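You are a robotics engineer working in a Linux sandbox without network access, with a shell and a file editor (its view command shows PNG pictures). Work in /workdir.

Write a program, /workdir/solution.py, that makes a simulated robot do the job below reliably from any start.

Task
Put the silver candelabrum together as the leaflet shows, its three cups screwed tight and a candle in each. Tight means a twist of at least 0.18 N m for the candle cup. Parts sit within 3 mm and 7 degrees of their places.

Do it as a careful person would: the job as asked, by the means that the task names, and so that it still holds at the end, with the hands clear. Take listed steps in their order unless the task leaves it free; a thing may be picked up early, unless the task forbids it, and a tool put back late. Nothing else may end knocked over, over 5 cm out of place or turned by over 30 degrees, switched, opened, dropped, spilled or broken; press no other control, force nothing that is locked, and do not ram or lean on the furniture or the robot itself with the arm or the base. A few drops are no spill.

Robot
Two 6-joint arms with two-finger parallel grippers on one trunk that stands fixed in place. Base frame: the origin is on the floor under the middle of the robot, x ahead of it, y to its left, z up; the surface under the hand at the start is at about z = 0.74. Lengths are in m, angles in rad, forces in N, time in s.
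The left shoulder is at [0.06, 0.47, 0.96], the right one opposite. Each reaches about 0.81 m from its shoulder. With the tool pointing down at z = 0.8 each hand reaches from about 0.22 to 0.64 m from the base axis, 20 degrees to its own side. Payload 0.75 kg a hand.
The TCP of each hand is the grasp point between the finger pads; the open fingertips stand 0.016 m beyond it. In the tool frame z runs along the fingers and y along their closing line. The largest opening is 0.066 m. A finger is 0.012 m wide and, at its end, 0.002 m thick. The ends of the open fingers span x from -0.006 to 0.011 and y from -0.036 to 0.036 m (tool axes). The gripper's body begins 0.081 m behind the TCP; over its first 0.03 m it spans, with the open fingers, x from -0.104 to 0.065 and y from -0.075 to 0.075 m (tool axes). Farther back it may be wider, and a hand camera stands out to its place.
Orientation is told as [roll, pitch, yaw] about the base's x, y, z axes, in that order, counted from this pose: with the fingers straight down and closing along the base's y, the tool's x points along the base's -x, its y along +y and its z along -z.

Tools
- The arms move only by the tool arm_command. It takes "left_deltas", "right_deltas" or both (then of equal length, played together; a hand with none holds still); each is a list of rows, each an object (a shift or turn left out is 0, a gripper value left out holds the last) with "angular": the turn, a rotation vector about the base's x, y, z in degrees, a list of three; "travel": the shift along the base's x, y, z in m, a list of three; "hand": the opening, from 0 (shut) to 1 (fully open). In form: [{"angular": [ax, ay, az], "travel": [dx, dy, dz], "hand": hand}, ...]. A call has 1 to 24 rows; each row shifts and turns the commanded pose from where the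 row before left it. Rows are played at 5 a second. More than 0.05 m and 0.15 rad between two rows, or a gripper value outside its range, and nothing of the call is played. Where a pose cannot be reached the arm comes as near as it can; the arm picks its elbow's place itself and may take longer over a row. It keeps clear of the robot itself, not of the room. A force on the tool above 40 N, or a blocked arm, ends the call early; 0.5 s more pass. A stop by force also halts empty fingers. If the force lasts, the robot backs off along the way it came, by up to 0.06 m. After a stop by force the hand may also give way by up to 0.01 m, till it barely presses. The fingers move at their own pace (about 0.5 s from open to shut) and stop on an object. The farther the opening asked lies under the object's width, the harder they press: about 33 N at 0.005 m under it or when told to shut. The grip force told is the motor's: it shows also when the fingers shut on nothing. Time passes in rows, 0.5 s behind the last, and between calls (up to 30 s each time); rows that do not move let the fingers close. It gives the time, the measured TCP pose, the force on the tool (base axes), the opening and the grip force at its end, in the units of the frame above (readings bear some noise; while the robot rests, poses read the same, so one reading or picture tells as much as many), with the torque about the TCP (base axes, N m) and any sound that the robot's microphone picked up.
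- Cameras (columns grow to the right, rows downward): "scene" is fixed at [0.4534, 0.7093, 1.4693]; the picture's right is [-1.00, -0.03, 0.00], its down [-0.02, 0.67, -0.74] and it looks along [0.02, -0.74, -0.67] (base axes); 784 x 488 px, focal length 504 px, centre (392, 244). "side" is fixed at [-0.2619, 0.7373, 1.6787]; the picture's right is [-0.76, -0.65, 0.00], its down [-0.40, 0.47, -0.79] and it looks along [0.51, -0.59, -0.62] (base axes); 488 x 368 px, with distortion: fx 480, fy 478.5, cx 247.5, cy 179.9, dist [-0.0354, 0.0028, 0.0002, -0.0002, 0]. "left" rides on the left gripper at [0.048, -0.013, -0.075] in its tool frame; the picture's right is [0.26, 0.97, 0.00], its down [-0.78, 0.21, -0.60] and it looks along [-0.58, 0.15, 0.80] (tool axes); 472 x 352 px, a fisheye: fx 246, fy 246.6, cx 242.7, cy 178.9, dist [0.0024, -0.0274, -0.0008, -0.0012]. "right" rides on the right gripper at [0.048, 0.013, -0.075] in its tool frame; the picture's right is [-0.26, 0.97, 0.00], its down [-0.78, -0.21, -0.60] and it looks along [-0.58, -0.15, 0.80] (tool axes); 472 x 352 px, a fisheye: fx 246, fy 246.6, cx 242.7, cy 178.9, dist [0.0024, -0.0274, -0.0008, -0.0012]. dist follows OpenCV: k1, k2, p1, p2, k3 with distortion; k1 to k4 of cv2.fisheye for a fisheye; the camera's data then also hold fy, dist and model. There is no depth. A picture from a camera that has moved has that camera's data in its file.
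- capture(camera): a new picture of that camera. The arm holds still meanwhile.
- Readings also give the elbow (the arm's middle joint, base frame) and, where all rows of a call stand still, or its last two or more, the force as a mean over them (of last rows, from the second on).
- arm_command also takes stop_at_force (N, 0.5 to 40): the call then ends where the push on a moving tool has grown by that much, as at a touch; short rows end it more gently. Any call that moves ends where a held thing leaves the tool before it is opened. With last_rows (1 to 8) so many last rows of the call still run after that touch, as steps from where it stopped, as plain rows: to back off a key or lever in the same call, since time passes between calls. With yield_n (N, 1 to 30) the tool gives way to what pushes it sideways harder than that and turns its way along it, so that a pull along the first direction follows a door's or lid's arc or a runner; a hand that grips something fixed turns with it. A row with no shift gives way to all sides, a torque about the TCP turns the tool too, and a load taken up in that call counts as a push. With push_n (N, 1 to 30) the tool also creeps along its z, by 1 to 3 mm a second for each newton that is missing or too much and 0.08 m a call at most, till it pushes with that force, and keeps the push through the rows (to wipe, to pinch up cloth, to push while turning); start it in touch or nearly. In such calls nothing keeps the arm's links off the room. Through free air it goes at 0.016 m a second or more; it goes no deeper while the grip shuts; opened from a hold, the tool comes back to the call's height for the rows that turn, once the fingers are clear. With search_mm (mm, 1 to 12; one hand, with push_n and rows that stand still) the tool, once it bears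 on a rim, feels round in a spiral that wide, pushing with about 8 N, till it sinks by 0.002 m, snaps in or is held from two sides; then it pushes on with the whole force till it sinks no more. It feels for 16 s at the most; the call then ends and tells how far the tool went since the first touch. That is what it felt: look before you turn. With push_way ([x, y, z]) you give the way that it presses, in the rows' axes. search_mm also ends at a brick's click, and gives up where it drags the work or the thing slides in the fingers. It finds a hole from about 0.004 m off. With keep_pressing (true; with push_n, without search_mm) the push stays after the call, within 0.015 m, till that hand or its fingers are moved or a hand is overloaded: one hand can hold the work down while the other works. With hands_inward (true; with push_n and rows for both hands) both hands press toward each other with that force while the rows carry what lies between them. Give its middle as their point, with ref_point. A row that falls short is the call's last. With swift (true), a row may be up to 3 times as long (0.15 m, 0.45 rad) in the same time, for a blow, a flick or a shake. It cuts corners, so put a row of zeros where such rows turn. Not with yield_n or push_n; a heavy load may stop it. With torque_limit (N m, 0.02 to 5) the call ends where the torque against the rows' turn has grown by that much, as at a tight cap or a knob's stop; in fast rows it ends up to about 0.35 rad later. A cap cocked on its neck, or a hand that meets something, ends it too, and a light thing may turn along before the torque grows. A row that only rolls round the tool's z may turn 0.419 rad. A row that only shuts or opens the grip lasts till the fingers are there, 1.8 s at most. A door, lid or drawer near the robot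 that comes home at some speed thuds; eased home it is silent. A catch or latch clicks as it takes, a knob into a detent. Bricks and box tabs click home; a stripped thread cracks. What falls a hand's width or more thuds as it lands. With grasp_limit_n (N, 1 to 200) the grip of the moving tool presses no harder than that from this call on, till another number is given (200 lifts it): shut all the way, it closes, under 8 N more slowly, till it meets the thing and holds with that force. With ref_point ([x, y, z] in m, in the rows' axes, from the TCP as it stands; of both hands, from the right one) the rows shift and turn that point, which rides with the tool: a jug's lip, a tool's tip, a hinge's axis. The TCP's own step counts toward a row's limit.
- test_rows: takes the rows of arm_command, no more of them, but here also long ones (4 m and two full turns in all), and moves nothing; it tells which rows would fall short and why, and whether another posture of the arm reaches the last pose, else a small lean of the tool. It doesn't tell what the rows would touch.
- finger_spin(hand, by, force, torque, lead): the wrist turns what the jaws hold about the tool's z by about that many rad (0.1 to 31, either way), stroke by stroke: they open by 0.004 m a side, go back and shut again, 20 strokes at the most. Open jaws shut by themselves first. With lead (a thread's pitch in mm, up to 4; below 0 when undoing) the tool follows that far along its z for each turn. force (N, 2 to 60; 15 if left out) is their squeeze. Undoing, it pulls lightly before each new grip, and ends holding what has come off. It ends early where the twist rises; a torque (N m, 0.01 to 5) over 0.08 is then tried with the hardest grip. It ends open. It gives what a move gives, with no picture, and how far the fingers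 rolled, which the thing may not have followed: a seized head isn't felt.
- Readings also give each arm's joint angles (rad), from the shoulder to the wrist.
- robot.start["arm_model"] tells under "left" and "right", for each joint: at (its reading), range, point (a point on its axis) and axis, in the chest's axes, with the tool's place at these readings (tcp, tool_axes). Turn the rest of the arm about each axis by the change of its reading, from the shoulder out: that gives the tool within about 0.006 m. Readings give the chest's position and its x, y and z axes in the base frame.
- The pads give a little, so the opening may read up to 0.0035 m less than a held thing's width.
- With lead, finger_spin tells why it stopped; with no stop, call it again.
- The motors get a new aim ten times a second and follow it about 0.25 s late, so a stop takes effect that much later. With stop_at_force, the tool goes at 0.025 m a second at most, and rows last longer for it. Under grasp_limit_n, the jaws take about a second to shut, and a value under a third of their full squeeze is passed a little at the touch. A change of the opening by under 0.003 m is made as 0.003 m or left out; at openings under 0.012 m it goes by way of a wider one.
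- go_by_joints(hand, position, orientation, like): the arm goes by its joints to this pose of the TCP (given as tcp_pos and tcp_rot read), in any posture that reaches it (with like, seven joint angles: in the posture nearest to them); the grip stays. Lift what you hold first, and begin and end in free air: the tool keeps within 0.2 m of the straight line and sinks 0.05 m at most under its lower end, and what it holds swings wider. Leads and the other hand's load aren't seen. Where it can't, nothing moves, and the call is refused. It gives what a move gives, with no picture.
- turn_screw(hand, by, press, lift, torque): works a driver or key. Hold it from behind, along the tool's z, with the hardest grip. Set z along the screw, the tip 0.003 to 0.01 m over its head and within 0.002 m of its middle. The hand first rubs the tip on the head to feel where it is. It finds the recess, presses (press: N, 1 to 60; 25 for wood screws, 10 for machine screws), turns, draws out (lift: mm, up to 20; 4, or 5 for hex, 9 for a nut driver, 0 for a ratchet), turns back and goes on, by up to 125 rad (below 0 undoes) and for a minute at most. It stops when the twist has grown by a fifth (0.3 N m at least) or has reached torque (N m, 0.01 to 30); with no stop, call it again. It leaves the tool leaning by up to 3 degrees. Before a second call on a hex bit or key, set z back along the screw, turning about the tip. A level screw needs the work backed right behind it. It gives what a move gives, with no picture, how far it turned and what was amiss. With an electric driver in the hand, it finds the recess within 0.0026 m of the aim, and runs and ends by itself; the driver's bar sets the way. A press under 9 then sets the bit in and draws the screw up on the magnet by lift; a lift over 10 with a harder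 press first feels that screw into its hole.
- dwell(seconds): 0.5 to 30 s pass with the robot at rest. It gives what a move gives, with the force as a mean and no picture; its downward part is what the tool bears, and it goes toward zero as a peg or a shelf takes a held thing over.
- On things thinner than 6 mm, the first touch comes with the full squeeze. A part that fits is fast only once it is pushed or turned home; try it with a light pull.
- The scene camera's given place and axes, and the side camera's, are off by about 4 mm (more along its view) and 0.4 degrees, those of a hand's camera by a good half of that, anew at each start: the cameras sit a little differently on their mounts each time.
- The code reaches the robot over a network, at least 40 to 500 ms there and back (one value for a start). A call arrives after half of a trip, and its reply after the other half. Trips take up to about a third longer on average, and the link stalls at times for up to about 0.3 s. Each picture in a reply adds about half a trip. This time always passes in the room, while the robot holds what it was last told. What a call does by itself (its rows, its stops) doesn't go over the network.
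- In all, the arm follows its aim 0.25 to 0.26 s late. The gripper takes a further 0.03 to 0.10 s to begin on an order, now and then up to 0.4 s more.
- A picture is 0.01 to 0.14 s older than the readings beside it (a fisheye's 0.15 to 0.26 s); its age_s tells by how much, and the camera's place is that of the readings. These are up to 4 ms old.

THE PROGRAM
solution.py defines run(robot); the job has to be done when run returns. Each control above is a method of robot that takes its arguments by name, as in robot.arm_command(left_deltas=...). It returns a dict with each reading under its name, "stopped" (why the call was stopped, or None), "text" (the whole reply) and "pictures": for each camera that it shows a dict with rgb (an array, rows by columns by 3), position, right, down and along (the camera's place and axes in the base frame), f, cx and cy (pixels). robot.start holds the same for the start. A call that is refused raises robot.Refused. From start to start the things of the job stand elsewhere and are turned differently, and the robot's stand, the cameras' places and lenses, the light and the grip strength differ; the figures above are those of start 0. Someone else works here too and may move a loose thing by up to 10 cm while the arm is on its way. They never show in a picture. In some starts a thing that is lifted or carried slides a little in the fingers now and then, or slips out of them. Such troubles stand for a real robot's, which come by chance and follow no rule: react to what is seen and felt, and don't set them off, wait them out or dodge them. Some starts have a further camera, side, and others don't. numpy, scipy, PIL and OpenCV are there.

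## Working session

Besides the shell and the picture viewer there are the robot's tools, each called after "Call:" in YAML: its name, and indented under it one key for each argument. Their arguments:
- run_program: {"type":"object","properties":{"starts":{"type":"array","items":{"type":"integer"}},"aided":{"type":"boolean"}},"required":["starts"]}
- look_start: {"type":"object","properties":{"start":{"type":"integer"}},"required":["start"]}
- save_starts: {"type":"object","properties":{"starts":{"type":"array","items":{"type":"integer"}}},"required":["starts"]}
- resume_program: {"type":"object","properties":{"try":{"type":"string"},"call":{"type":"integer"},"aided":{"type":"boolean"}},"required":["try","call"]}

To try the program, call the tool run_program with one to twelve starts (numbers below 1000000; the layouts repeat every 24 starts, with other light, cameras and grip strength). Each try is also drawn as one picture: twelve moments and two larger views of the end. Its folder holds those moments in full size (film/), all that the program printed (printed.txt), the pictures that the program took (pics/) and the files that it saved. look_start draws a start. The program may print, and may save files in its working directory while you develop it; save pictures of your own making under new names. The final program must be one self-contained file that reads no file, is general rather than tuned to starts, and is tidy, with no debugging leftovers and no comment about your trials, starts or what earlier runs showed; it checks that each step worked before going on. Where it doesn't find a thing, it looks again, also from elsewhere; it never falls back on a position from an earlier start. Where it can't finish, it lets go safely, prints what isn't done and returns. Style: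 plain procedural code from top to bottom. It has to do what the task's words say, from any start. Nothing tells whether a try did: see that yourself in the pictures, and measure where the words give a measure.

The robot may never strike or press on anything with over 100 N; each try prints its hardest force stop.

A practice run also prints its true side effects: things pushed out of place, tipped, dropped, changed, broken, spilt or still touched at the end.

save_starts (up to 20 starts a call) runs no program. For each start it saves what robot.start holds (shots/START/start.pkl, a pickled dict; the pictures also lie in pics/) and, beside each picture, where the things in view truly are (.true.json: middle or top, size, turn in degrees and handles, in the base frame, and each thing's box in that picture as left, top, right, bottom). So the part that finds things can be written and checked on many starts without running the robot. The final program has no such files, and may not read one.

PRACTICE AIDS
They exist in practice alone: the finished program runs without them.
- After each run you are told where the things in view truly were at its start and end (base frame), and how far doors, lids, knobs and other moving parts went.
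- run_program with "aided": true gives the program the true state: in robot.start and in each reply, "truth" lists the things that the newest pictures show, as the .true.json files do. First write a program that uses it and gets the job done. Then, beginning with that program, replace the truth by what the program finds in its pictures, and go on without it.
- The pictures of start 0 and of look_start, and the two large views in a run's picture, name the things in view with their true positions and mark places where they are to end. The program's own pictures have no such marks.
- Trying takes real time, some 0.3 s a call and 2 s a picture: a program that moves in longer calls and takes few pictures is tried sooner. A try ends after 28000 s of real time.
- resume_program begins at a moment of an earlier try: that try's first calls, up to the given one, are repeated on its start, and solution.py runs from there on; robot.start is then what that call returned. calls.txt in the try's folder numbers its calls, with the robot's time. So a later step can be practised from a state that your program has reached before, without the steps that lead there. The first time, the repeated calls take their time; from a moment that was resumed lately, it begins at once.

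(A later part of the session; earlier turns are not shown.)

Call:
run_program:
  starts: [147,148,149,150,152,153]

```text
start 147: the program ran to its end; ended at 2392 s after 1301 calls; force stops 0; side effects: none; picture: runs/048_start147/film.png
truly, at the start (base frame, m): candelabrum foot middle [0.442, 0.041, 0.822], turned 8.0 degrees; reel collar middle [0.611, 0.033, 0.748], turned 125.0 degrees; fluted stem middle [0.335, 0.156, 0.764], turned -141.0 degrees; gilt knop middle [0.328, 0.011, 0.749], turned -47.0 degrees; silver branch middle [0.589, 0.224, 0.753], turned -113.0 degrees; plain riser middle [0.342, 0.418, 0.753], turned -151.0 degrees; drip pan middle [0.537, -0.403, 0.745], turned -121.0 degrees; gilt nozzle middle [0.44, -0.076, 0.751], turned 4.0 degrees; red candle middle [0.591, -0.138, 0.779], turned 60.0 degrees; drip pan middle [0.488, -0.237, 0.745], turned -88.0 degrees; gilt nozzle middle [0.412, -0.16, 0.751], turned -152.0 degrees; red candle middle [0.619, -0.026, 0.779], turned 26.0 degrees; drip pan middle [0.357, -0.418, 0.745], turned -134.0 degrees; gilt nozzle middle [0.58, -0.196, 0.751], turned -92.0 degrees; red candle middle [0.392, -0.335, 0.779], turned -50.0 degrees; candle cup middle [0.648, -0.098, 0.758], turned 134.0 degrees
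truly, at the end (base frame, m): candelabrum foot middle [0.409, -0.057, 0.822], turned -6.0 degrees; reel collar middle [0.41, -0.057, 0.774], turned 37.0 degrees; fluted stem middle [0.41, -0.057, 0.806], turned -35.0 degrees; gilt knop middle [0.409, -0.057, 0.839], turned -18.0 degrees; silver branch middle [0.409, -0.056, 0.856], turned 87.0 degrees; plain riser middle [0.409, -0.057, 0.879], turned -79.0 degrees; drip pan middle [0.415, 0.043, 0.875], turned -173.0 degrees; gilt nozzle middle [0.403, -0.157, 0.903], turned 58.0 degrees; red candle middle [0.41, -0.057, 0.946], turned -143.0 degrees; drip pan middle [0.403, -0.156, 0.875], turned 61.0 degrees; gilt nozzle middle [0.416, 0.043, 0.903], turned 14.0 degrees; red candle middle [0.416, 0.043, 0.924], turned -19.0 degrees; drip pan middle [0.41, -0.057, 0.897], turned 99.0 degrees; gilt nozzle middle [0.41, -0.056, 0.925], turned -101.0 degrees; red candle middle [0.403, -0.157, 0.924], turned 70.0 degrees; candle cup middle [0.415, 0.044, 0.89], turned 22.0 degrees
Starting over: the fingers didn't get the cup
Mounted: collar on socket 0
Mounted: stem on socket 0
Mounted: knop on socket 0
Starting over: stopped in row 8 (left hand): the held thing left the tool; the commanded pose is now the measured one
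Mounted: branch on socket 0
Mounted: riser on socket 0
Mounted: pan on socket 0
Mounted: pan on socket 1
Mounted: pan on socket 2
Tight: cup on socket 0, twist read 0.32 N m
Mounted: cup on socket 0
Tight: cup on socket 1, twist read 0.40 N m
Mounted: cup on socket 1
Tight: cup on socket 2, twist read 0.46 N m
Mounted: cup on socket 2
Mounted: nozzle on socket 0
Mounted: nozzle on socket 1
Mounted: nozzle on socket 2
Starting over: the place for the candle isn't where it was
Mounted: candle on socket 0
Starting over: the place for the candle isn't where it was
Mounted: candle on socket 1
Mounted: candle on socket 2

start 148: the program ran to its end; ended at 2157 s after 1142 calls; force stops 0; side effects: none; picture: runs/048_start148/film.png
truly, at the start (base frame, m): candelabrum foot middle [0.504, 0.018, 0.822], turned 175.0 degrees; reel collar middle [0.648, 0.166, 0.748], turned 100.0 degrees; fluted stem middle [0.527, 0.436, 0.764], turned 163.0 degrees; gilt knop middle [0.302, 0.153, 0.749], turned 149.0 degrees; silver branch middle [0.49, 0.276, 0.753], turned 26.0 degrees; plain riser middle [0.307, 0.426, 0.753], turned -65.0 degrees; drip pan middle [0.293, -0.177, 0.745], turned -73.0 degrees; gilt nozzle middle [0.483, -0.245, 0.751], turned 82.0 degrees; red candle middle [0.512, -0.118, 0.779], turned -7.0 degrees; drip pan middle [0.384, 0.045, 0.745], turned 17.0 degrees; gilt nozzle middle [0.653, -0.367, 0.751], turned 76.0 degrees; red candle middle [0.335, -0.077, 0.779], turned -170.0 degrees; drip pan middle [0.318, -0.271, 0.745], turned 58.0 degrees; gilt nozzle middle [0.461, -0.138, 0.751], turned -92.0 degrees; red candle middle [0.419, -0.193, 0.779], turned -72.0 degrees; candle cup middle [0.416, -0.329, 0.758],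 turned 71.0 degrees
truly, at the end (base frame, m): candelabrum foot middle [0.365, -0.081, 0.822], turned -167.0 degrees; reel collar middle [0.365, -0.081, 0.774], turned 56.0 degrees; fluted stem middle [0.365, -0.081, 0.806], turned -147.0 degrees; gilt knop middle [0.364, -0.081, 0.839], turned 20.0 degrees; silver branch middle [0.365, -0.081, 0.856], turned -37.0 degrees; plain riser middle [0.365, -0.081, 0.879], turned 110.0 degrees; drip pan middle [0.445, -0.14, 0.875], turned -180.0 degrees; gilt nozzle middle [0.285, -0.022, 0.903], turned -52.0 degrees; red candle middle [0.446, -0.141, 0.924], turned -54.0 degrees; drip pan middle [0.286, -0.021, 0.875], turned 154.0 degrees; gilt nozzle middle [0.364, -0.081, 0.925], turned 121.0 degrees; red candle middle [0.285, -0.022, 0.924], turned -64.0 degrees; drip pan middle [0.365, -0.081, 0.897], turned -128.0 degrees; gilt nozzle middle [0.446, -0.141, 0.903], turned -48.0 degrees; red candle middle [0.363, -0.081, 0.946], turned 18.0 degrees; candle cup middle [0.445, -0.141, 0.89], turned -177.0 degrees
Starting over: stopped in row 10 (right hand): the held thing left the tool; the commanded pose is now the measured one
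Mounted: collar on socket 0
Mounted: stem on socket 0
Starting over: stopped in row 8 (left hand): the held thing left the tool; the commanded pose is now the measured one
Mounted: knop on socket 0
Mounted: branch on socket 0
Mounted: riser on socket 0
Mounted: pan on socket 0
Mounted: pan on socket 1
Mounted: pan on socket 2
Tight: cup on socket 0, twist read 0.33 N m
Mounted: cup on socket 0
Tight: cup on socket 1, twist read 0.30 N m
Mounted: cup on socket 1
Tight: cup on socket 2, twist read 0.34 N m
Mounted: cup on socket 2
Mounted: nozzle on socket 0
Mounted: nozzle on socket 1
Mounted: nozzle on socket 2
Mounted: candle on socket 0
Mounted: candle on socket 1
Mounted: candle on socket 2

start 149: the program ran to its end; ended at 2223 s after 1090 calls; force stops 0; side effects: none; picture: runs/048_start149/film.png
truly, at the start (base frame, m): candelabrum foot middle [0.493, 0.052, 0.822], turned 87.0 degrees; reel collar middle [0.582, 0.169, 0.748], turned -36.0 degrees; fluted stem middle [0.61, 0.072, 0.764], turned -1.0 degrees; gilt knop middle [0.503, 0.218, 0.749], turned 179.0 degrees; silver branch middle [0.52, 0.319, 0.753], turned -157.0 degrees; plain riser middle [0.357, 0.096, 0.753], turned 8.0 degrees; drip pan middle [0.338, -0.2, 0.745], turned 100.0 degrees; gilt nozzle middle [0.41, -0.164, 0.751], turned -81.0 degrees; red candle middle [0.378, -0.055, 0.779], turned -8.0 degrees; drip pan middle [0.482, -0.239, 0.745], turned -97.0 degrees; gilt nozzle middle [0.312, 0.035, 0.751], turned 51.0 degrees; red candle middle [0.382, -0.009, 0.779], turned 26.0 degrees; drip pan middle [0.567, -0.122, 0.745], turned 31.0 degrees; gilt nozzle middle [0.678, -0.191, 0.751], turned 178.0 degrees; red candle middle [0.758, -0.219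, 0.779], turned 47.0 degrees; candle cup middle [0.444, -0.068, 0.758], turned 20.0 degrees
truly, at the end (base frame, m): candelabrum foot middle [0.365, -0.068, 0.822], turned 91.0 degrees; reel collar middle [0.365, -0.067, 0.774], turned -129.0 degrees; fluted stem middle [0.365, -0.067, 0.806], turned -33.0 degrees; gilt knop middle [0.365, -0.068, 0.839], turned 44.0 degrees; silver branch middle [0.365, -0.068, 0.856], turned 157.0 degrees; plain riser middle [0.365, -0.068, 0.879], turned 48.0 degrees; drip pan middle [0.365, -0.068, 0.897], turned 61.0 degrees; gilt nozzle middle [0.273, -0.03, 0.903], turned 84.0 degrees; red candle middle [0.273, -0.03, 0.924], turned 157.0 degrees; drip pan middle [0.273, -0.029, 0.875], turned 101.0 degrees; gilt nozzle middle [0.365, -0.068, 0.925], turned 114.0 degrees; red candle middle [0.365, -0.068, 0.946], turned 85.0 degrees; drip pan middle [0.457, -0.106, 0.875], turned 34.0 degrees; gilt nozzle middle [0.458, -0.107, 0.903], turned -122.0 degrees; red candle middle [0.458, -0.107, 0.924], turned 113.0 degrees; candle cup middle [0.458, -0.106, 0.89], turned -133.0 degrees
Starting over: the collar isn't where it was
Mounted: collar on socket 0
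Mounted: stem on socket 0
Mounted: knop on socket 0
Mounted: branch on socket 0
Mounted: riser on socket 0
Mounted: pan on socket 0
Mounted: pan on socket 1
Mounted: pan on socket 2
Tight: cup on socket 0, twist read 0.32 N m
Mounted: cup on socket 0
Tight: cup on socket 1, twist read 0.34 N m
Mounted: cup on socket 1
Tight: cup on socket 2, twist read 0.32 N m
Mounted: cup on socket 2
Mounted: nozzle on socket 0
Mounted: nozzle on socket 1
Mounted: nozzle on socket 2
Mounted: candle on socket 0
Starting over: the place for the candle isn't where it was
Mounted: candle on socket 1
Mounted: candle on socket 2

start 150: the program ran to its end; ended at 2345 s after 1283 calls; force stops 0; side effects: none; picture: runs/048_start150/film.png
truly, at the start (base frame, m): candelabrum foot middle [0.446, 0.085, 0.822], turned -56.0 degrees; reel collar middle [0.394, 0.547, 0.748], turned 27.0 degrees; fluted stem middle [0.33, 0.271, 0.764], turned -76.0 degrees; gilt knop middle [0.44, 0.255, 0.749], turned -129.0 degrees; silver branch middle [0.53, 0.404, 0.762], turned 89.0 degrees; plain riser middle [0.308, 0.397, 0.753], turned -127.0 degrees; drip pan middle [0.591, 0.023, 0.745], turned 140.0 degrees; gilt nozzle middle [0.307, 0.153, 0.751], turned -59.0 degrees; red candle middle [0.581, 0.148, 0.779], turned -153.0 degrees; drip pan middle [0.345, -0.34, 0.745], turned 72.0 degrees; gilt nozzle middle [0.475, -0.047, 0.751], turned 123.0 degrees; red candle middle [0.678, -0.202, 0.779], turned 166.0 degrees; drip pan middle [0.539, -0.353, 0.745], turned -42.0 degrees; gilt nozzle middle [0.431, -0.244, 0.751], turned -149.0 degrees; red candle middle [0.537, -0.062, 0.779], turned -156.0 degrees; candle cup middle [0.69, -0.254, 0.758], turned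 -176.0 degrees
truly, at the end (base frame, m): candelabrum foot middle [0.351, -0.077, 0.822], turned -79.0 degrees; reel collar middle [0.352, -0.077, 0.774], turned -155.0 degrees; fluted stem middle [0.351, -0.077, 0.806], turned 133.0 degrees; gilt knop middle [0.351, -0.077, 0.839], turned 107.0 degrees; silver branch middle [0.351, -0.077, 0.856], turned 154.0 degrees; plain riser middle [0.351, -0.077, 0.879], turned 55.0 degrees; drip pan middle [0.261, -0.034, 0.875], turned 138.0 degrees; gilt nozzle middle [0.262, -0.033, 0.903], turned 46.0 degrees; red candle middle [0.262, -0.034, 0.924], turned 162.0 degrees; drip pan middle [0.441, -0.12, 0.875], turned -110.0 degrees; gilt nozzle middle [0.441, -0.121, 0.903], turned 105.0 degrees; red candle middle [0.442, -0.121, 0.924], turned -118.0 degrees; drip pan middle [0.352, -0.077, 0.897], turned -29.0 degrees; gilt nozzle middle [0.351, -0.077, 0.925], turned -104.0 degrees; red candle middle [0.352, -0.077, 0.946], turned 173.0 degrees; candle cup middle [0.351, -0.077, 0.912], turned 27.0 degrees
Starting over: stopped in row 24 (left hand): the held thing left the tool; the commanded pose is now the measured one
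Mounted: collar on socket 0
Mounted: stem on socket 0
Mounted: knop on socket 0
Starting over: the fingers didn't get the branch
Starting over: the branch isn't to be seen on its seat
Mounted: branch on socket 0
Mounted: riser on socket 0
Mounted: pan on socket 0
Mounted: pan on socket 1
Mounted: pan on socket 2
Tight: cup on socket 0, twist read 0.31 N m
Mounted: cup on socket 0
Tight: cup on socket 1, twist read 0.34 N m
Mounted: cup on socket 1
Tight: cup on socket 2, twist read 0.30 N m
Mounted: cup on socket 2
Starting over: the place for the nozzle isn't where it was
Mounted: nozzle on socket 0
Mounted: nozzle on socket 1
Mounted: nozzle on socket 2
Mounted: candle on socket 0
Mounted: candle on socket 1
Mounted: candle on socket 2

start 152: the program ran to its end; ended at 1738 s after 959 calls; force stops 0; side effects: none; picture: runs/048_start152/film.png
truly, at the start (base frame, m): candelabrum foot middle [0.523, -0.034, 0.822], turned -7.0 degrees; reel collar middle [0.329, 0.209, 0.748], turned -93.0 degrees; fluted stem middle [0.453, 0.086, 0.764], turned -169.0 degrees; gilt knop middle [0.437, 0.374, 0.749], turned 61.0 degrees; silver branch middle [0.596, 0.34, 0.753], turned 136.0 degrees; plain riser middle [0.301, -0.044, 0.753], turned 85.0 degrees; drip pan middle [0.386, -0.076, 0.745], turned 155.0 degrees; gilt nozzle middle [0.693, -0.342, 0.751], turned 123.0 degrees; red candle middle [0.597, 0.083, 0.779], turned 107.0 degrees; drip pan middle [0.344, 0.049, 0.745], turned 68.0 degrees; gilt nozzle middle [0.528, -0.228, 0.751], turned -140.0 degrees; red candle middle [0.415, -0.144, 0.779], turned -40.0 degrees; drip pan middle [0.314, -0.249, 0.745], turned -160.0 degrees; gilt nozzle middle [0.37, -0.358, 0.751],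 turned -22.0 degrees; red candle middle [0.542, -0.328, 0.779], turned -118.0 degrees; candle cup middle [0.646, -0.222, 0.758], turned 62.0 degrees
truly, at the end (base frame, m): candelabrum foot middle [0.361, -0.072, 0.822], turned -17.0 degrees; reel collar middle [0.361, -0.072, 0.774], turned 142.0 degrees; fluted stem middle [0.361, -0.072, 0.806], turned 127.0 degrees; gilt knop middle [0.361, -0.072, 0.839], turned -87.0 degrees; silver branch middle [0.361, -0.072, 0.856], turned 147.0 degrees; plain riser middle [0.361, -0.072, 0.879], turned -96.0 degrees; drip pan middle [0.277, -0.018, 0.875], turned 153.0 degrees; gilt nozzle middle [0.444, -0.127, 0.903], turned -176.0 degrees; red candle middle [0.278, -0.018, 0.924], turned 17.0 degrees; drip pan middle [0.445, -0.126, 0.875], turned -172.0 degrees; gilt nozzle middle [0.278, -0.017, 0.903], turned 25.0 degrees; red candle middle [0.444, -0.128, 0.924], turned 19.0 degrees; drip pan middle [0.361, -0.072, 0.897], turned -57.0 degrees; gilt nozzle middle [0.361, -0.072, 0.925], turned -96.0 degrees; red candle middle [0.361, -0.072, 0.946], turned 47.0 degrees; candle cup middle [0.445, -0.127, 0.89], turned -106.0 degrees
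Mounted: collar on socket 0
Mounted: stem on socket 0
Mounted: knop on socket 0
Mounted: branch on socket 0
Mounted: riser on socket 0
Mounted: pan on socket 0
Mounted: pan on socket 1
Starting over: the pan isn't where it was
Mounted: pan on socket 2
Tight: cup on socket 0, twist read 0.30 N m
Mounted: cup on socket 0
Tight: cup on socket 1, twist read 0.37 N m
Mounted: cup on socket 1
Tight: cup on socket 2, twist read 0.40 N m
Mounted: cup on socket 2
Mounted: nozzle on socket 0
Mounted: nozzle on socket 1
Mounted: nozzle on socket 2
Mounted: candle on socket 0
Mounted: candle on socket 1
Mounted: candle on socket 2

start 153: the program ran to its end; ended at 2061 s after 1145 calls; force stops 0; side effects: none; picture: runs/048_start153/film.png
truly, at the start (base frame, m): candelabrum foot middle [0.335, -0.169, 0.822], turned -11.0 degrees; reel collar middle [0.322, 0.359, 0.748], turned 144.0 degrees; fluted stem middle [0.355, 0.291, 0.764], turned -178.0 degrees; gilt knop middle [0.488, 0.149, 0.749], turned 62.0 degrees; silver branch middle [0.51, 0.423, 0.753], turned 153.0 degrees; plain riser middle [0.552, 0.241, 0.753], turned -69.0 degrees; drip pan middle [0.321, -0.33, 0.745], turned 173.0 degrees; gilt nozzle middle [0.459, -0.025, 0.751], turned 25.0 degrees; red candle middle [0.457, -0.275, 0.779], turned -109.0 degrees; drip pan middle [0.325, 0.171, 0.745], turned 40.0 degrees; gilt nozzle middle [0.384, -0.002, 0.751], turned 57.0 degrees; red candle middle [0.549, -0.016, 0.779], turned 132.0 degrees; drip pan middle [0.588, -0.32, 0.745], turned 113.0 degrees; gilt nozzle middle [0.656, -0.229, 0.751], turned 91.0 degrees; red candle middle [0.593, 0.145, 0.779], turned 178.0 degrees; candle cup middle [0.59, 0.063, 0.758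], turned 171.0 degrees
truly, at the end (base frame, m): candelabrum foot middle [0.37, -0.107, 0.822], turned -23.0 degrees; reel collar middle [0.369, -0.107, 0.774], turned -144.0 degrees; fluted stem middle [0.37, -0.107, 0.806], turned -98.0 degrees; gilt knop middle [0.37, -0.106, 0.839], turned 78.0 degrees; silver branch middle [0.37, -0.107, 0.856], turned 168.0 degrees; plain riser middle [0.37, -0.107, 0.879], turned -165.0 degrees; drip pan middle [0.37, -0.106, 0.897], turned 21.0 degrees; gilt nozzle middle [0.37, -0.107, 0.925], turned -62.0 degrees; red candle middle [0.469, -0.127, 0.924], turned 160.0 degrees; drip pan middle [0.273, -0.085, 0.875], turned -118.0 degrees; gilt nozzle middle [0.272, -0.085, 0.903], turned 150.0 degrees; red candle middle [0.272, -0.085, 0.924], turned 87.0 degrees; drip pan middle [0.467, -0.128, 0.875], turned 68.0 degrees; gilt nozzle middle [0.468, -0.127, 0.903], turned 166.0 degrees; red candle middle [0.37, -0.108, 0.946], turned -176.0 degrees; candle cup middle [0.37, -0.107, 0.912], turned -26.0 degrees
Starting over: stopped in row 7 (right hand): the held thing left the tool; the commanded pose is now the measured one
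Mounted: collar on socket 0
Mounted: stem on socket 0
Mounted: knop on socket 0
Mounted: branch on socket 0
Mounted: riser on socket 0
Mounted: pan on socket 0
Mounted: pan on socket 1
Mounted: pan on socket 2
Tight: cup on socket 0, twist read 0.32 N m
Mounted: cup on socket 0
Tight: cup on socket 1, twist read 0.36 N m
Mounted: cup on socket 1
Tight: cup on socket 2, twist read 0.33 N m
Mounted: cup on socket 2
Mounted: nozzle on socket 0
Mounted: nozzle on socket 1
Starting over: stopped in row 7 (right hand): the held thing left the tool; the commanded pose is now the measured one
Mounted: nozzle on socket 2
Mounted: candle on socket 0
Mounted: candle on socket 1
Mounted: candle on socket 2
```

```bash
cd /workdir && cmp solution.py runs/048_start153/solution.py && echo same-file && cat > /tmp/ends.py <<'EOF'
import cv2, numpy as np
runs=['044_start143','044_start144','044_start146','048_start147','048_start148','048_start149','048_start150','048_start152','048_start153']
ims=[]
for r in runs:
    im=cv2.imread(f'/workdir/runs/{r}/film.png')[600:1000,:640].copy()
    cv2.putText(im,r,(5,20),0,0.7,(255,255,255),2); ims.append(im)
cv2.imwrite('/workdir/v/ends.png',np.concatenate([np.concatenate(ims[i:i+3],1) for i in (0,3,6)]))
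EOF
python /tmp/ends.py; ls runs/048_start147/film | tail -4; for r in 044_start143 044_start144 044_start146 048_start147 048_start148 048_start149 048_start150 048_start152 048_start153; do echo $r slips $(grep -c "left the tool" runs/$r/printed.txt) missed $(grep -c "didn't get" runs/$r/printed.txt) twist $(grep -o "read [0-9.]*" runs/$r/printed.txt | cut -c6- | tr '\n' ' '); done; grep -n "#" solution.py | grep -v "^[0-9]*:# ---" | cut -c1-170; grep -nE "open\(|pickle|truth|note\(|keep\(|checkpoint|time\.sleep" solution.py
```

```text
same-file
08_1303s.png
09_1603s.png
10_1976s.png
11_2392s.png
044_start143 slips 0 missed 0 twist 0.31 0.36 0.31
044_start144 slips 2 missed 0 twist 0.30 0.40 0.33
044_start146 slips 0 missed 0 twist 0.31 0.40 0.42
048_start147 slips 1 missed 1 twist 0.32 0.40 0.46
048_start148 slips 2 missed 0 twist 0.33 0.30 0.34
048_start149 slips 0 missed 0 twist 0.32 0.34 0.32
048_start150 slips 1 missed 1 twist 0.31 0.34 0.30
048_start152 slips 0 missed 0 twist 0.30 0.37 0.40
048_start153 slips 2 missed 0 twist 0.32 0.36 0.33
129:# How far each joint's aim must lead it before it moves, and by how much that may differ as it is learnt.
389:# Half sections in mm as (radius, height): up the outside, then down the inside.
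405:# The corners of each section that show as sharp rings.
605:# Poses of the left hand, mirrored for the right: x, y, z, then azimuth, lean and roll in degrees.
743:# The tilts of its axis, in degrees, at which each part can come to rest.
747:# The share of its outline that a part in plain view shows; polished and slender ones show less.
1177:# Heights over the foot's underside: where a part ends on the middle socket, and where it begins to slide on.
1183:# Where a part is gripped: the height on its axis, the place for it on the pads (x and z), and its width there.
1188:# How much higher a far part is gripped with the fingertips, and at the very end of the arm's reach.
1190:# A nozzle that stands on its flange is gripped by its sleeve: so far from the usual place, and at this width.
1192:# Parts that are turned over by letting them go on edge, at this tilt in degrees.
1194:# Parts that right themselves when they are stood up short by this tilt.
1821:# Where a part is tried round a mouth: along the camera's line of sight first, where the mouth's place is least sure.
2025:# The twist read at the wrist, friction included, at which a cup is tight with a margin.
2030:# Below this opening a cup is rolling out from between the pads.
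```

View /workdir/v/ends.png

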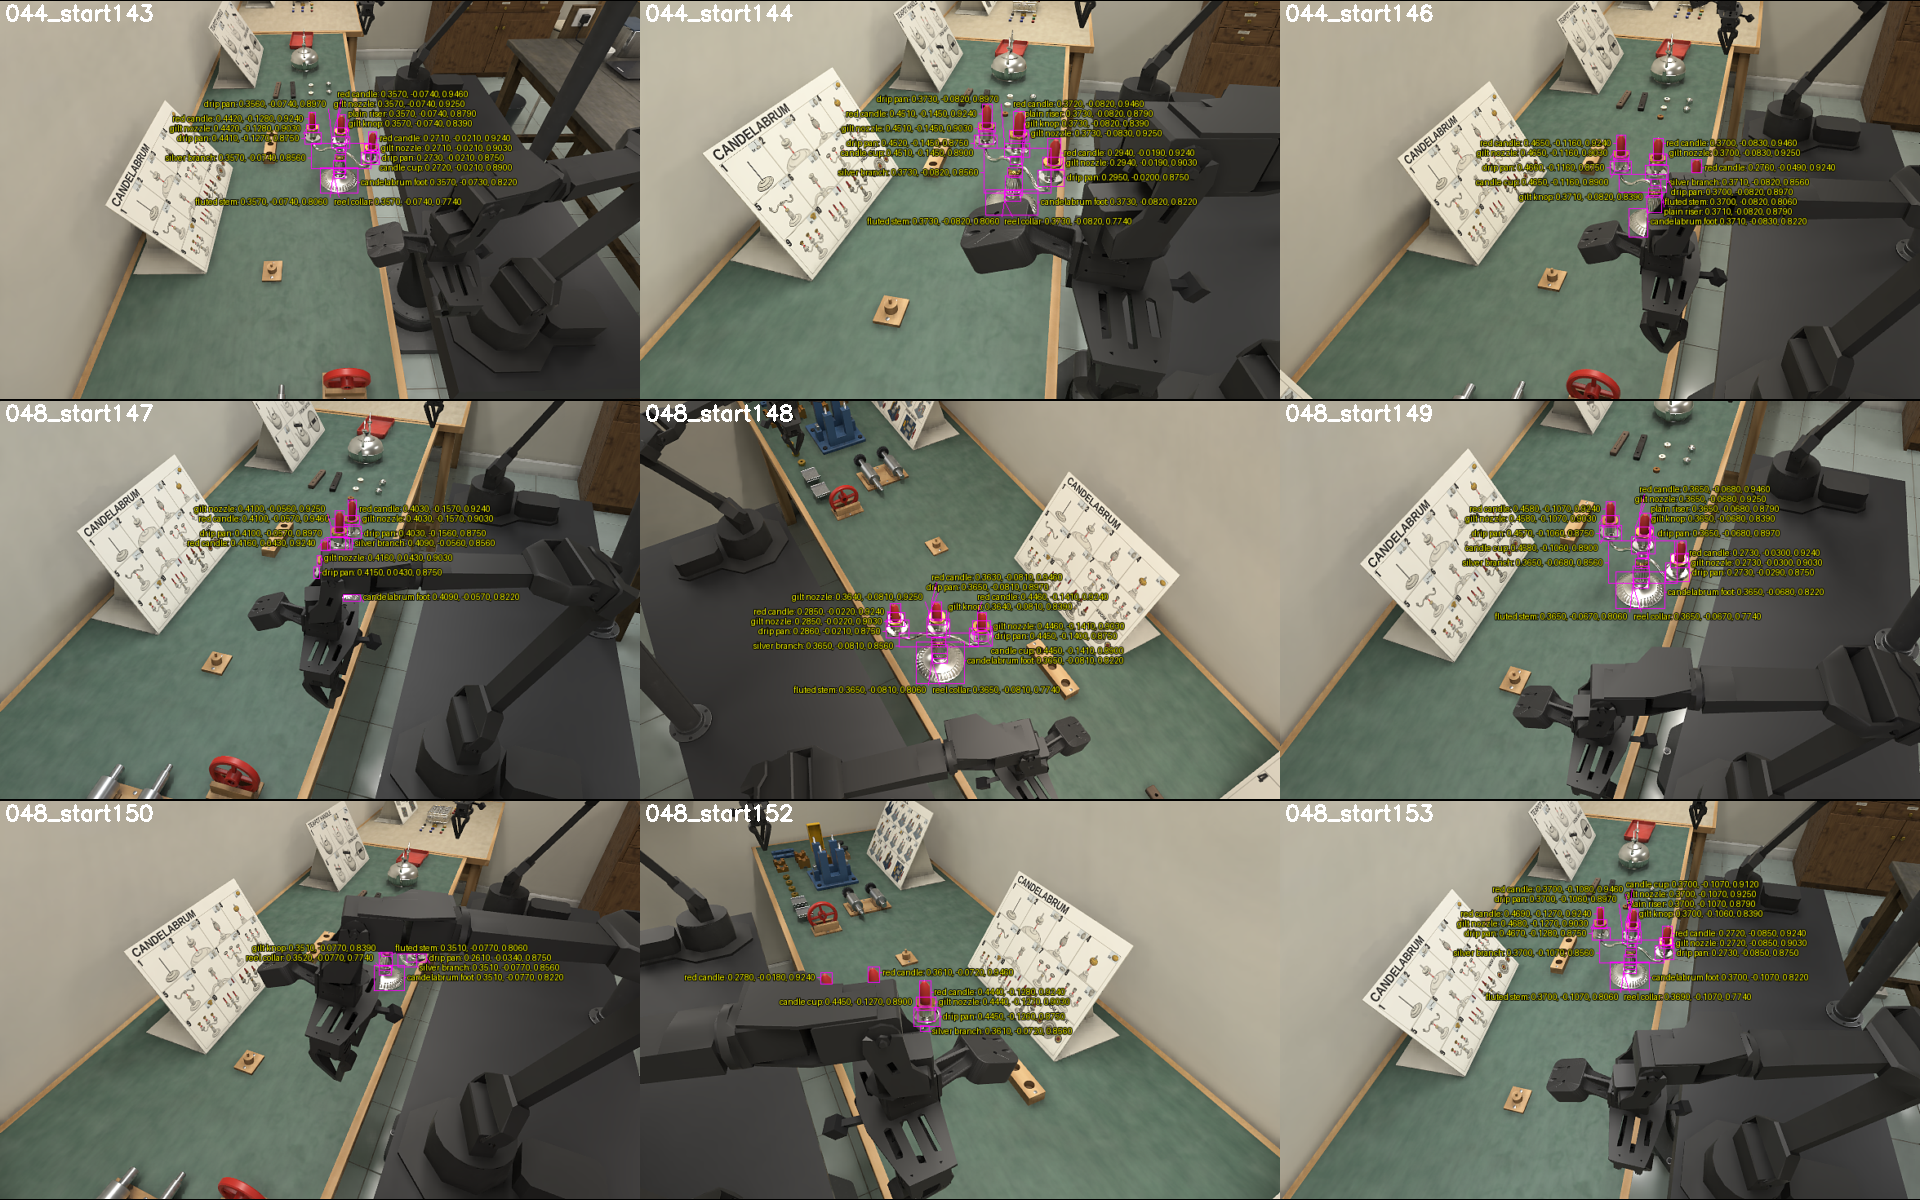

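Call:
run_program:
  starts: [154,158,159,164]

```text
start 154: the program ran to its end; ended at 1574 s after 903 calls; force stops 0; side effects: none; picture: runs/049_start154/film.png
truly, at the start (base frame, m): candelabrum foot middle [0.488, 0.082, 0.822], turned 6.0 degrees; reel collar middle [0.561, 0.187, 0.748], turned 93.0 degrees; fluted stem middle [0.319, 0.055, 0.764], turned 143.0 degrees; gilt knop middle [0.363, 0.186, 0.749], turned 145.0 degrees; silver branch middle [0.597, 0.3, 0.753], turned -24.0 degrees; plain riser middle [0.627, -0.049, 0.753], turned -173.0 degrees; drip pan middle [0.425, -0.05, 0.745], turned -131.0 degrees; gilt nozzle middle [0.457, -0.38, 0.751], turned -89.0 degrees; red candle middle [0.712, -0.356, 0.779], turned 96.0 degrees; drip pan middle [0.502, -0.14, 0.745], turned -131.0 degrees; gilt nozzle middle [0.638, -0.11, 0.751], turned -132.0 degrees; red candle middle [0.704, -0.251, 0.779], turned 24.0 degrees; drip pan middle [0.398, -0.179, 0.745], turned 178.0 degrees; gilt nozzle middle [0.515, -0.234, 0.751], turned 4.0 degrees; red candle middle [0.432, -0.311, 0.779], turned 49.0 degrees; candle cup middle [0.318, -0.148, 0.758], turned -53.0 degrees
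truly, at the end (base frame, m): candelabrum foot middle [0.357, -0.064, 0.822], turned -24.0 degrees; reel collar middle [0.357, -0.064, 0.774], turned 28.0 degrees; fluted stem middle [0.357, -0.063, 0.806], turned 83.0 degrees; gilt knop middle [0.357, -0.063, 0.839], turned 37.0 degrees; silver branch middle [0.357, -0.063, 0.856], turned -24.0 degrees; plain riser middle [0.357, -0.063, 0.879], turned 150.0 degrees; drip pan middle [0.266, -0.023, 0.875], turned -118.0 degrees; gilt nozzle middle [0.358, -0.064, 0.925], turned -151.0 degrees; red candle middle [0.358, -0.064, 0.946], turned 171.0 degrees; drip pan middle [0.448, -0.104, 0.875], turned -134.0 degrees; gilt nozzle middle [0.448, -0.104, 0.903], turned -71.0 degrees; red candle middle [0.448, -0.105, 0.924], turned 99.0 degrees; drip pan middle [0.357, -0.064, 0.897], turned 116.0 degrees; gilt nozzle middle [0.265, -0.023, 0.903], turned -11.0 degrees; red candle middle [0.265, -0.024, 0.924], turned -176.0 degrees; candle cup middle [0.448, -0.104, 0.89], turned 150.0 degrees
Mounted: collar on socket 0
Mounted: stem on socket 0
Mounted: knop on socket 0
Mounted: branch on socket 0
Mounted: riser on socket 0
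Mounted: pan on socket 0
Mounted: pan on socket 1
Mounted: pan on socket 2
Tight: cup on socket 0, twist read 0.31 N m
Mounted: cup on socket 0
Tight: cup on socket 1, twist read 0.37 N m
Mounted: cup on socket 1
Tight: cup on socket 2, twist read 0.34 N m
Mounted: cup on socket 2
Mounted: nozzle on socket 0
Mounted: nozzle on socket 1
Mounted: nozzle on socket 2
Mounted: candle on socket 0
Mounted: candle on socket 1
Mounted: candle on socket 2

start 158: the program ran to its end; ended at 1789 s after 911 calls; force stops 0; side effects: none; picture: runs/049_start158/film.png
truly, at the start (base frame, m): candelabrum foot middle [0.537, 0.074, 0.822], turned -61.0 degrees; reel collar middle [0.358, 0.371, 0.748], turned -51.0 degrees; fluted stem middle [0.375, 0.23, 0.764], turned -34.0 degrees; gilt knop middle [0.455, 0.296, 0.749], turned 15.0 degrees; silver branch middle [0.602, 0.355, 0.753], turned 91.0 degrees; plain riser middle [0.31, 0.43, 0.753], turned 109.0 degrees; drip pan middle [0.36, 0.002, 0.745], turned 26.0 degrees; gilt nozzle middle [0.461, 0.225, 0.751], turned -114.0 degrees; red candle middle [0.604, -0.296, 0.779], turned -104.0 degrees; drip pan middle [0.356, -0.333, 0.745], turned 141.0 degrees; gilt nozzle middle [0.467, -0.186, 0.751], turned -30.0 degrees; red candle middle [0.54, -0.059, 0.779], turned -178.0 degrees; drip pan middle [0.347, -0.171, 0.745], turned -61.0 degrees; gilt nozzle middle [0.709, -0.22, 0.751], turned -156.0 degrees; red candle middle [0.579, 0.24, 0.779], turned -63.0 degrees; candle cup middle [0.301, 0.234, 0.758], turned -155.0 degrees
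truly, at the end (base frame, m): candelabrum foot middle [0.366, -0.071, 0.822], turned -89.0 degrees; reel collar middle [0.366, -0.071, 0.774], turned 53.0 degrees; fluted stem middle [0.366, -0.071, 0.806], turned -169.0 degrees; gilt knop middle [0.366, -0.071, 0.839], turned 71.0 degrees; silver branch middle [0.366, -0.071, 0.856], turned 141.0 degrees; plain riser middle [0.366, -0.071, 0.879], turned -159.0 degrees; drip pan middle [0.289, -0.008, 0.875], turned 25.0 degrees; gilt nozzle middle [0.289, -0.007, 0.903], turned 127.0 degrees; red candle middle [0.444, -0.133, 0.924], turned -59.0 degrees; drip pan middle [0.366, -0.071, 0.897], turned -86.0 degrees; gilt nozzle middle [0.444, -0.133, 0.903], turned -47.0 degrees; red candle middle [0.365, -0.072, 0.946], turned 139.0 degrees; drip pan middle [0.443, -0.133, 0.875], turned 87.0 degrees; gilt nozzle middle [0.365, -0.072, 0.925], turned -173.0 degrees; red candle middle [0.289, -0.007, 0.924], turned -62.0 degrees; candle cup middle [0.289, -0.007, 0.89], turned -111.0 degrees
Mounted: collar on socket 0
Mounted: stem on socket 0
Mounted: knop on socket 0
Mounted: branch on socket 0
Mounted: riser on socket 0
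Mounted: pan on socket 0
Mounted: pan on socket 1
Mounted: pan on socket 2
Tight: cup on socket 0, twist read 0.34 N m
Mounted: cup on socket 0
Tight: cup on socket 1, twist read 0.35 N m
Mounted: cup on socket 1
Tight: cup on socket 2, twist read 0.42 N m
Mounted: cup on socket 2
Mounted: nozzle on socket 0
Mounted: nozzle on socket 1
Mounted: nozzle on socket 2
Mounted: candle on socket 0
Mounted: candle on socket 1
Mounted: candle on socket 2

start 159: the program ran to its end; ended at 1783 s after 1064 calls; force stops 0; side effects: none; picture: runs/049_start159/film.png
truly, at the start (base frame, m): candelabrum foot middle [0.453, -0.035, 0.822], turned 14.0 degrees; reel collar middle [0.462, 0.137, 0.748], turned 42.0 degrees; fluted stem middle [0.309, 0.371, 0.764], turned 85.0 degrees; gilt knop middle [0.535, 0.119, 0.749], turned -130.0 degrees; silver branch middle [0.623, 0.365, 0.753], turned 76.0 degrees; plain riser middle [0.399, 0.126, 0.753], turned -34.0 degrees; drip pan middle [0.318, -0.129, 0.745], turned 167.0 degrees; gilt nozzle middle [0.443, -0.206, 0.751], turned -89.0 degrees; red candle middle [0.494, -0.378, 0.779], turned -178.0 degrees; drip pan middle [0.437, -0.284, 0.745], turned 174.0 degrees; gilt nozzle middle [0.535, -0.148, 0.751], turned 88.0 degrees; red candle middle [0.658, 0.026, 0.779], turned -98.0 degrees; drip pan middle [0.654, -0.169, 0.745], turned -166.0 degrees; gilt nozzle middle [0.51, -0.286, 0.751], turned -125.0 degrees; red candle middle [0.607, -0.101, 0.779], turned 125.0 degrees; candle cup middle [0.586, 0.021, 0.758], turned 26.0 degrees
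truly, at the end (base frame, m): candelabrum foot middle [0.369, -0.09, 0.822], turned -11.0 degrees; reel collar middle [0.368, -0.09, 0.774], turned 34.0 degrees; fluted stem middle [0.369, -0.09, 0.806], turned 154.0 degrees; gilt knop middle [0.369, -0.09, 0.839], turned -169.0 degrees; silver branch middle [0.369, -0.09, 0.856], turned 134.0 degrees; plain riser middle [0.369, -0.09, 0.879], turned -27.0 degrees; drip pan middle [0.3, -0.019, 0.875], turned -142.0 degrees; gilt nozzle middle [0.298, -0.019, 0.903], turned 62.0 degrees; red candle middle [0.44, -0.161, 0.924], turned -57.0 degrees; drip pan middle [0.369, -0.09, 0.897], turned -103.0 degrees; gilt nozzle middle [0.369, -0.089, 0.925], turned -18.0 degrees; red candle middle [0.298, -0.019, 0.924], turned 170.0 degrees; drip pan middle [0.44, -0.161, 0.875], turned -129.0 degrees; gilt nozzle middle [0.44, -0.161, 0.903], turned -20.0 degrees; red candle middle [0.369, -0.089, 0.946], turned 167.0 degrees; candle cup middle [0.299, -0.019, 0.89], turned -65.0 degrees
Mounted: collar on socket 0
Mounted: stem on socket 0
Mounted: knop on socket 0
Mounted: branch on socket 0
Mounted: riser on socket 0
Mounted: pan on socket 0
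Mounted: pan on socket 1
Mounted: pan on socket 2
Tight: cup on socket 0, twist read 0.30 N m
Mounted: cup on socket 0
Tight: cup on socket 1, twist read 0.42 N m
Mounted: cup on socket 1
Tight: cup on socket 2, twist read 0.41 N m
Mounted: cup on socket 2
Mounted: nozzle on socket 0
Mounted: nozzle on socket 1
Mounted: nozzle on socket 2
Mounted: candle on socket 0
Mounted: candle on socket 1
Starting over: the place for the candle isn't where it was
Mounted: candle on socket 2

start 164: the program ran to its end; ended at 2149 s after 1180 calls; force stops 0; side effects: none; picture: runs/049_start164/film.png
truly, at the start (base frame, m): candelabrum foot middle [0.456, 0.029, 0.822], turned -85.0 degrees; reel collar middle [0.606, 0.125, 0.748], turned 87.0 degrees; fluted stem middle [0.31, 0.123, 0.764], turned 74.0 degrees; gilt knop middle [0.327, 0.227, 0.749], turned 38.0 degrees; silver branch middle [0.617, 0.258, 0.753], turned 49.0 degrees; plain riser middle [0.443, 0.346, 0.753], turned 58.0 degrees; drip pan middle [0.593, -0.401, 0.745], turned 27.0 degrees; gilt nozzle middle [0.595, -0.031, 0.751], turned 45.0 degrees; red candle middle [0.37, -0.346, 0.779], turned -133.0 degrees; drip pan middle [0.385, -0.164, 0.745], turned 77.0 degrees; gilt nozzle middle [0.357, -0.414, 0.751], turned -127.0 degrees; red candle middle [0.356, -0.054, 0.779], turned 136.0 degrees; drip pan middle [0.477, -0.331, 0.745], turned 82.0 degrees; gilt nozzle middle [0.718, -0.337, 0.751], turned 28.0 degrees; red candle middle [0.511, -0.152, 0.779], turned 114.0 degrees; candle cup middle [0.508, -0.099, 0.758], turned -50.0 degrees
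truly, at the end (base frame, m): candelabrum foot middle [0.367, -0.055, 0.822], turned -68.0 degrees; reel collar middle [0.367, -0.055, 0.774], turned 75.0 degrees; fluted stem middle [0.368, -0.055, 0.806], turned -175.0 degrees; gilt knop middle [0.367, -0.055, 0.839], turned -179.0 degrees; silver branch middle [0.368, -0.055, 0.856], turned -37.0 degrees; plain riser middle [0.368, -0.055, 0.879], turned 171.0 degrees; drip pan middle [0.288, 0.004, 0.875], turned 109.0 degrees; gilt nozzle middle [0.367, -0.055, 0.925], turned -14.0 degrees; red candle middle [0.288, 0.004, 0.924], turned 138.0 degrees; drip pan middle [0.448, -0.115, 0.875], turned -121.0 degrees; gilt nozzle middle [0.448, -0.115, 0.903], turned -172.0 degrees; red candle middle [0.447, -0.116, 0.924], turned 58.0 degrees; drip pan middle [0.368, -0.056, 0.897], turned -23.0 degrees; gilt nozzle middle [0.288, 0.004, 0.903], turned 7.0 degrees; red candle middle [0.367, -0.055, 0.946], turned 26.0 degrees; candle cup middle [0.448, -0.115, 0.89], turned 175.0 degrees
Starting over: stopped in row 7 (right hand): the held thing left the tool; the commanded pose is now the measured one
Starting over: stopped in row 6 (right hand): the held thing left the tool; the commanded pose is now the measured one
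Starting over: stopped in row 6 (right hand): the held thing left the tool; the commanded pose is now the measured one
Mounted: collar on socket 0
Mounted: stem on socket 0
Mounted: knop on socket 0
Mounted: branch on socket 0
Mounted: riser on socket 0
Mounted: pan on socket 0
Mounted: pan on socket 1
Mounted: pan on socket 2
Tight: cup on socket 0, twist read 0.32 N m
Mounted: cup on socket 0
Tight: cup on socket 1, twist read 0.39 N m
Mounted: cup on socket 1
Tight: cup on socket 2, twist read 0.35 N m
Mounted: cup on socket 2
Mounted: nozzle on socket 0
Mounted: nozzle on socket 1
Mounted: nozzle on socket 2
Mounted: candle on socket 0
Mounted: candle on socket 1
Mounted: candle on socket 2
```

```bash
cd /workdir && cmp solution.py runs/049_start164/solution.py && cmp solution.py runs/048_start147/solution.py && echo same-file && cat > /tmp/ends.py <<'EOF'
import cv2, numpy as np
runs=['049_start154','049_start158','049_start159','049_start164']
ims=[]
for r in runs:
    im=cv2.imread(f'/workdir/runs/{r}/film.png')[600:1000,:640].copy()
    cv2.putText(im,r,(5,20),0,0.7,(255,255,255),2); ims.append(im)
cv2.imwrite('/workdir/v/ends.png',np.concatenate([np.concatenate(ims[i:i+2],1) for i in (0,2)]))
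EOF
python /tmp/ends.py; cat runs/04[89]_start*/printed.txt | grep "Starting over" | sed 's/stopped in row [0-9]* ([a-z]* hand): //; s/; the commanded.*//' | sort | uniq -c; grep -l "left the tool" runs/04[89]_start*/printed.txt | wc -l; cat runs/04[89]_start*/printed.txt | grep -o "read [0-9.]*" | sort | sed -n '1p;$p'
```

```text
same-file
      1 Starting over: the branch isn't to be seen on its seat
      1 Starting over: the collar isn't where it was
      1 Starting over: the fingers didn't get the branch
      1 Starting over: the fingers didn't get the cup
      9 Starting over: the held thing left the tool
      1 Starting over: the pan isn't where it was
      4 Starting over: the place for the candle isn't where it was
      1 Starting over: the place for the nozzle isn't where it was
5
read 0.30
read 0.46
```

View /workdir/v/ends.png

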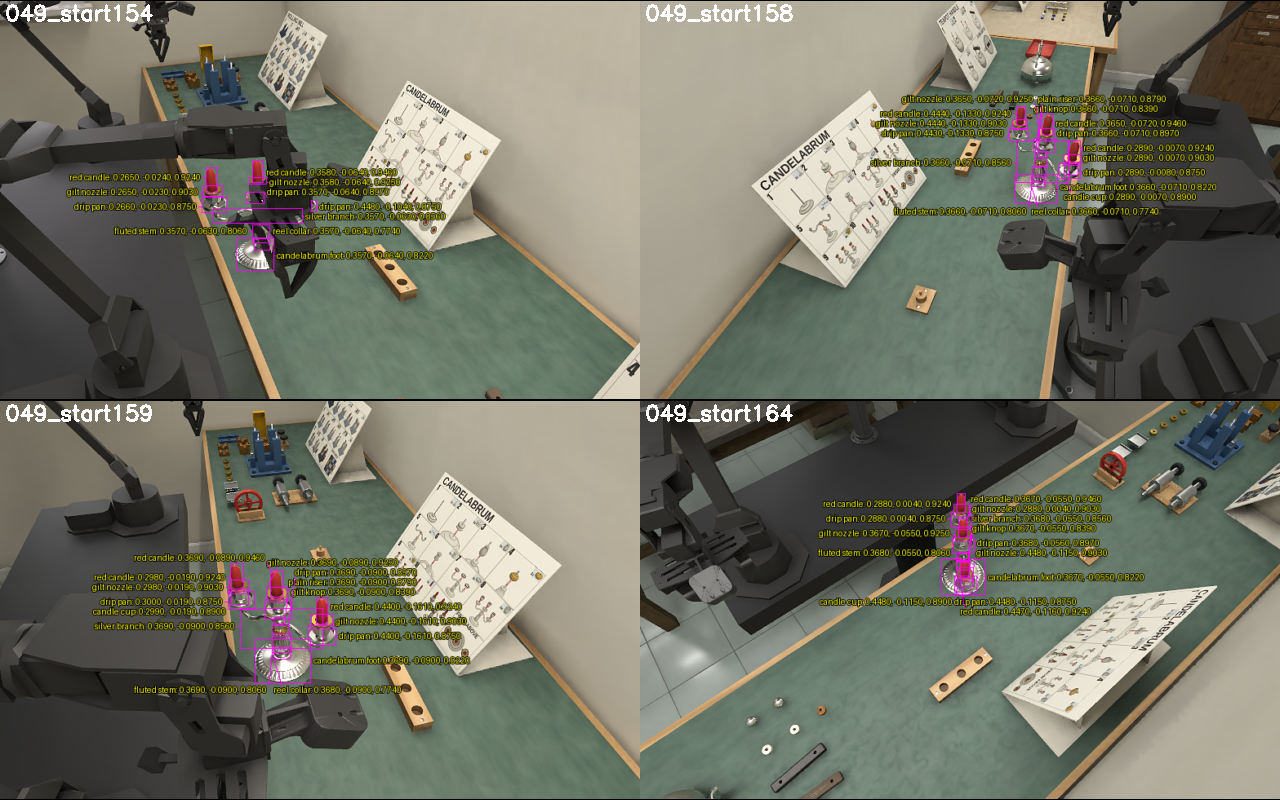

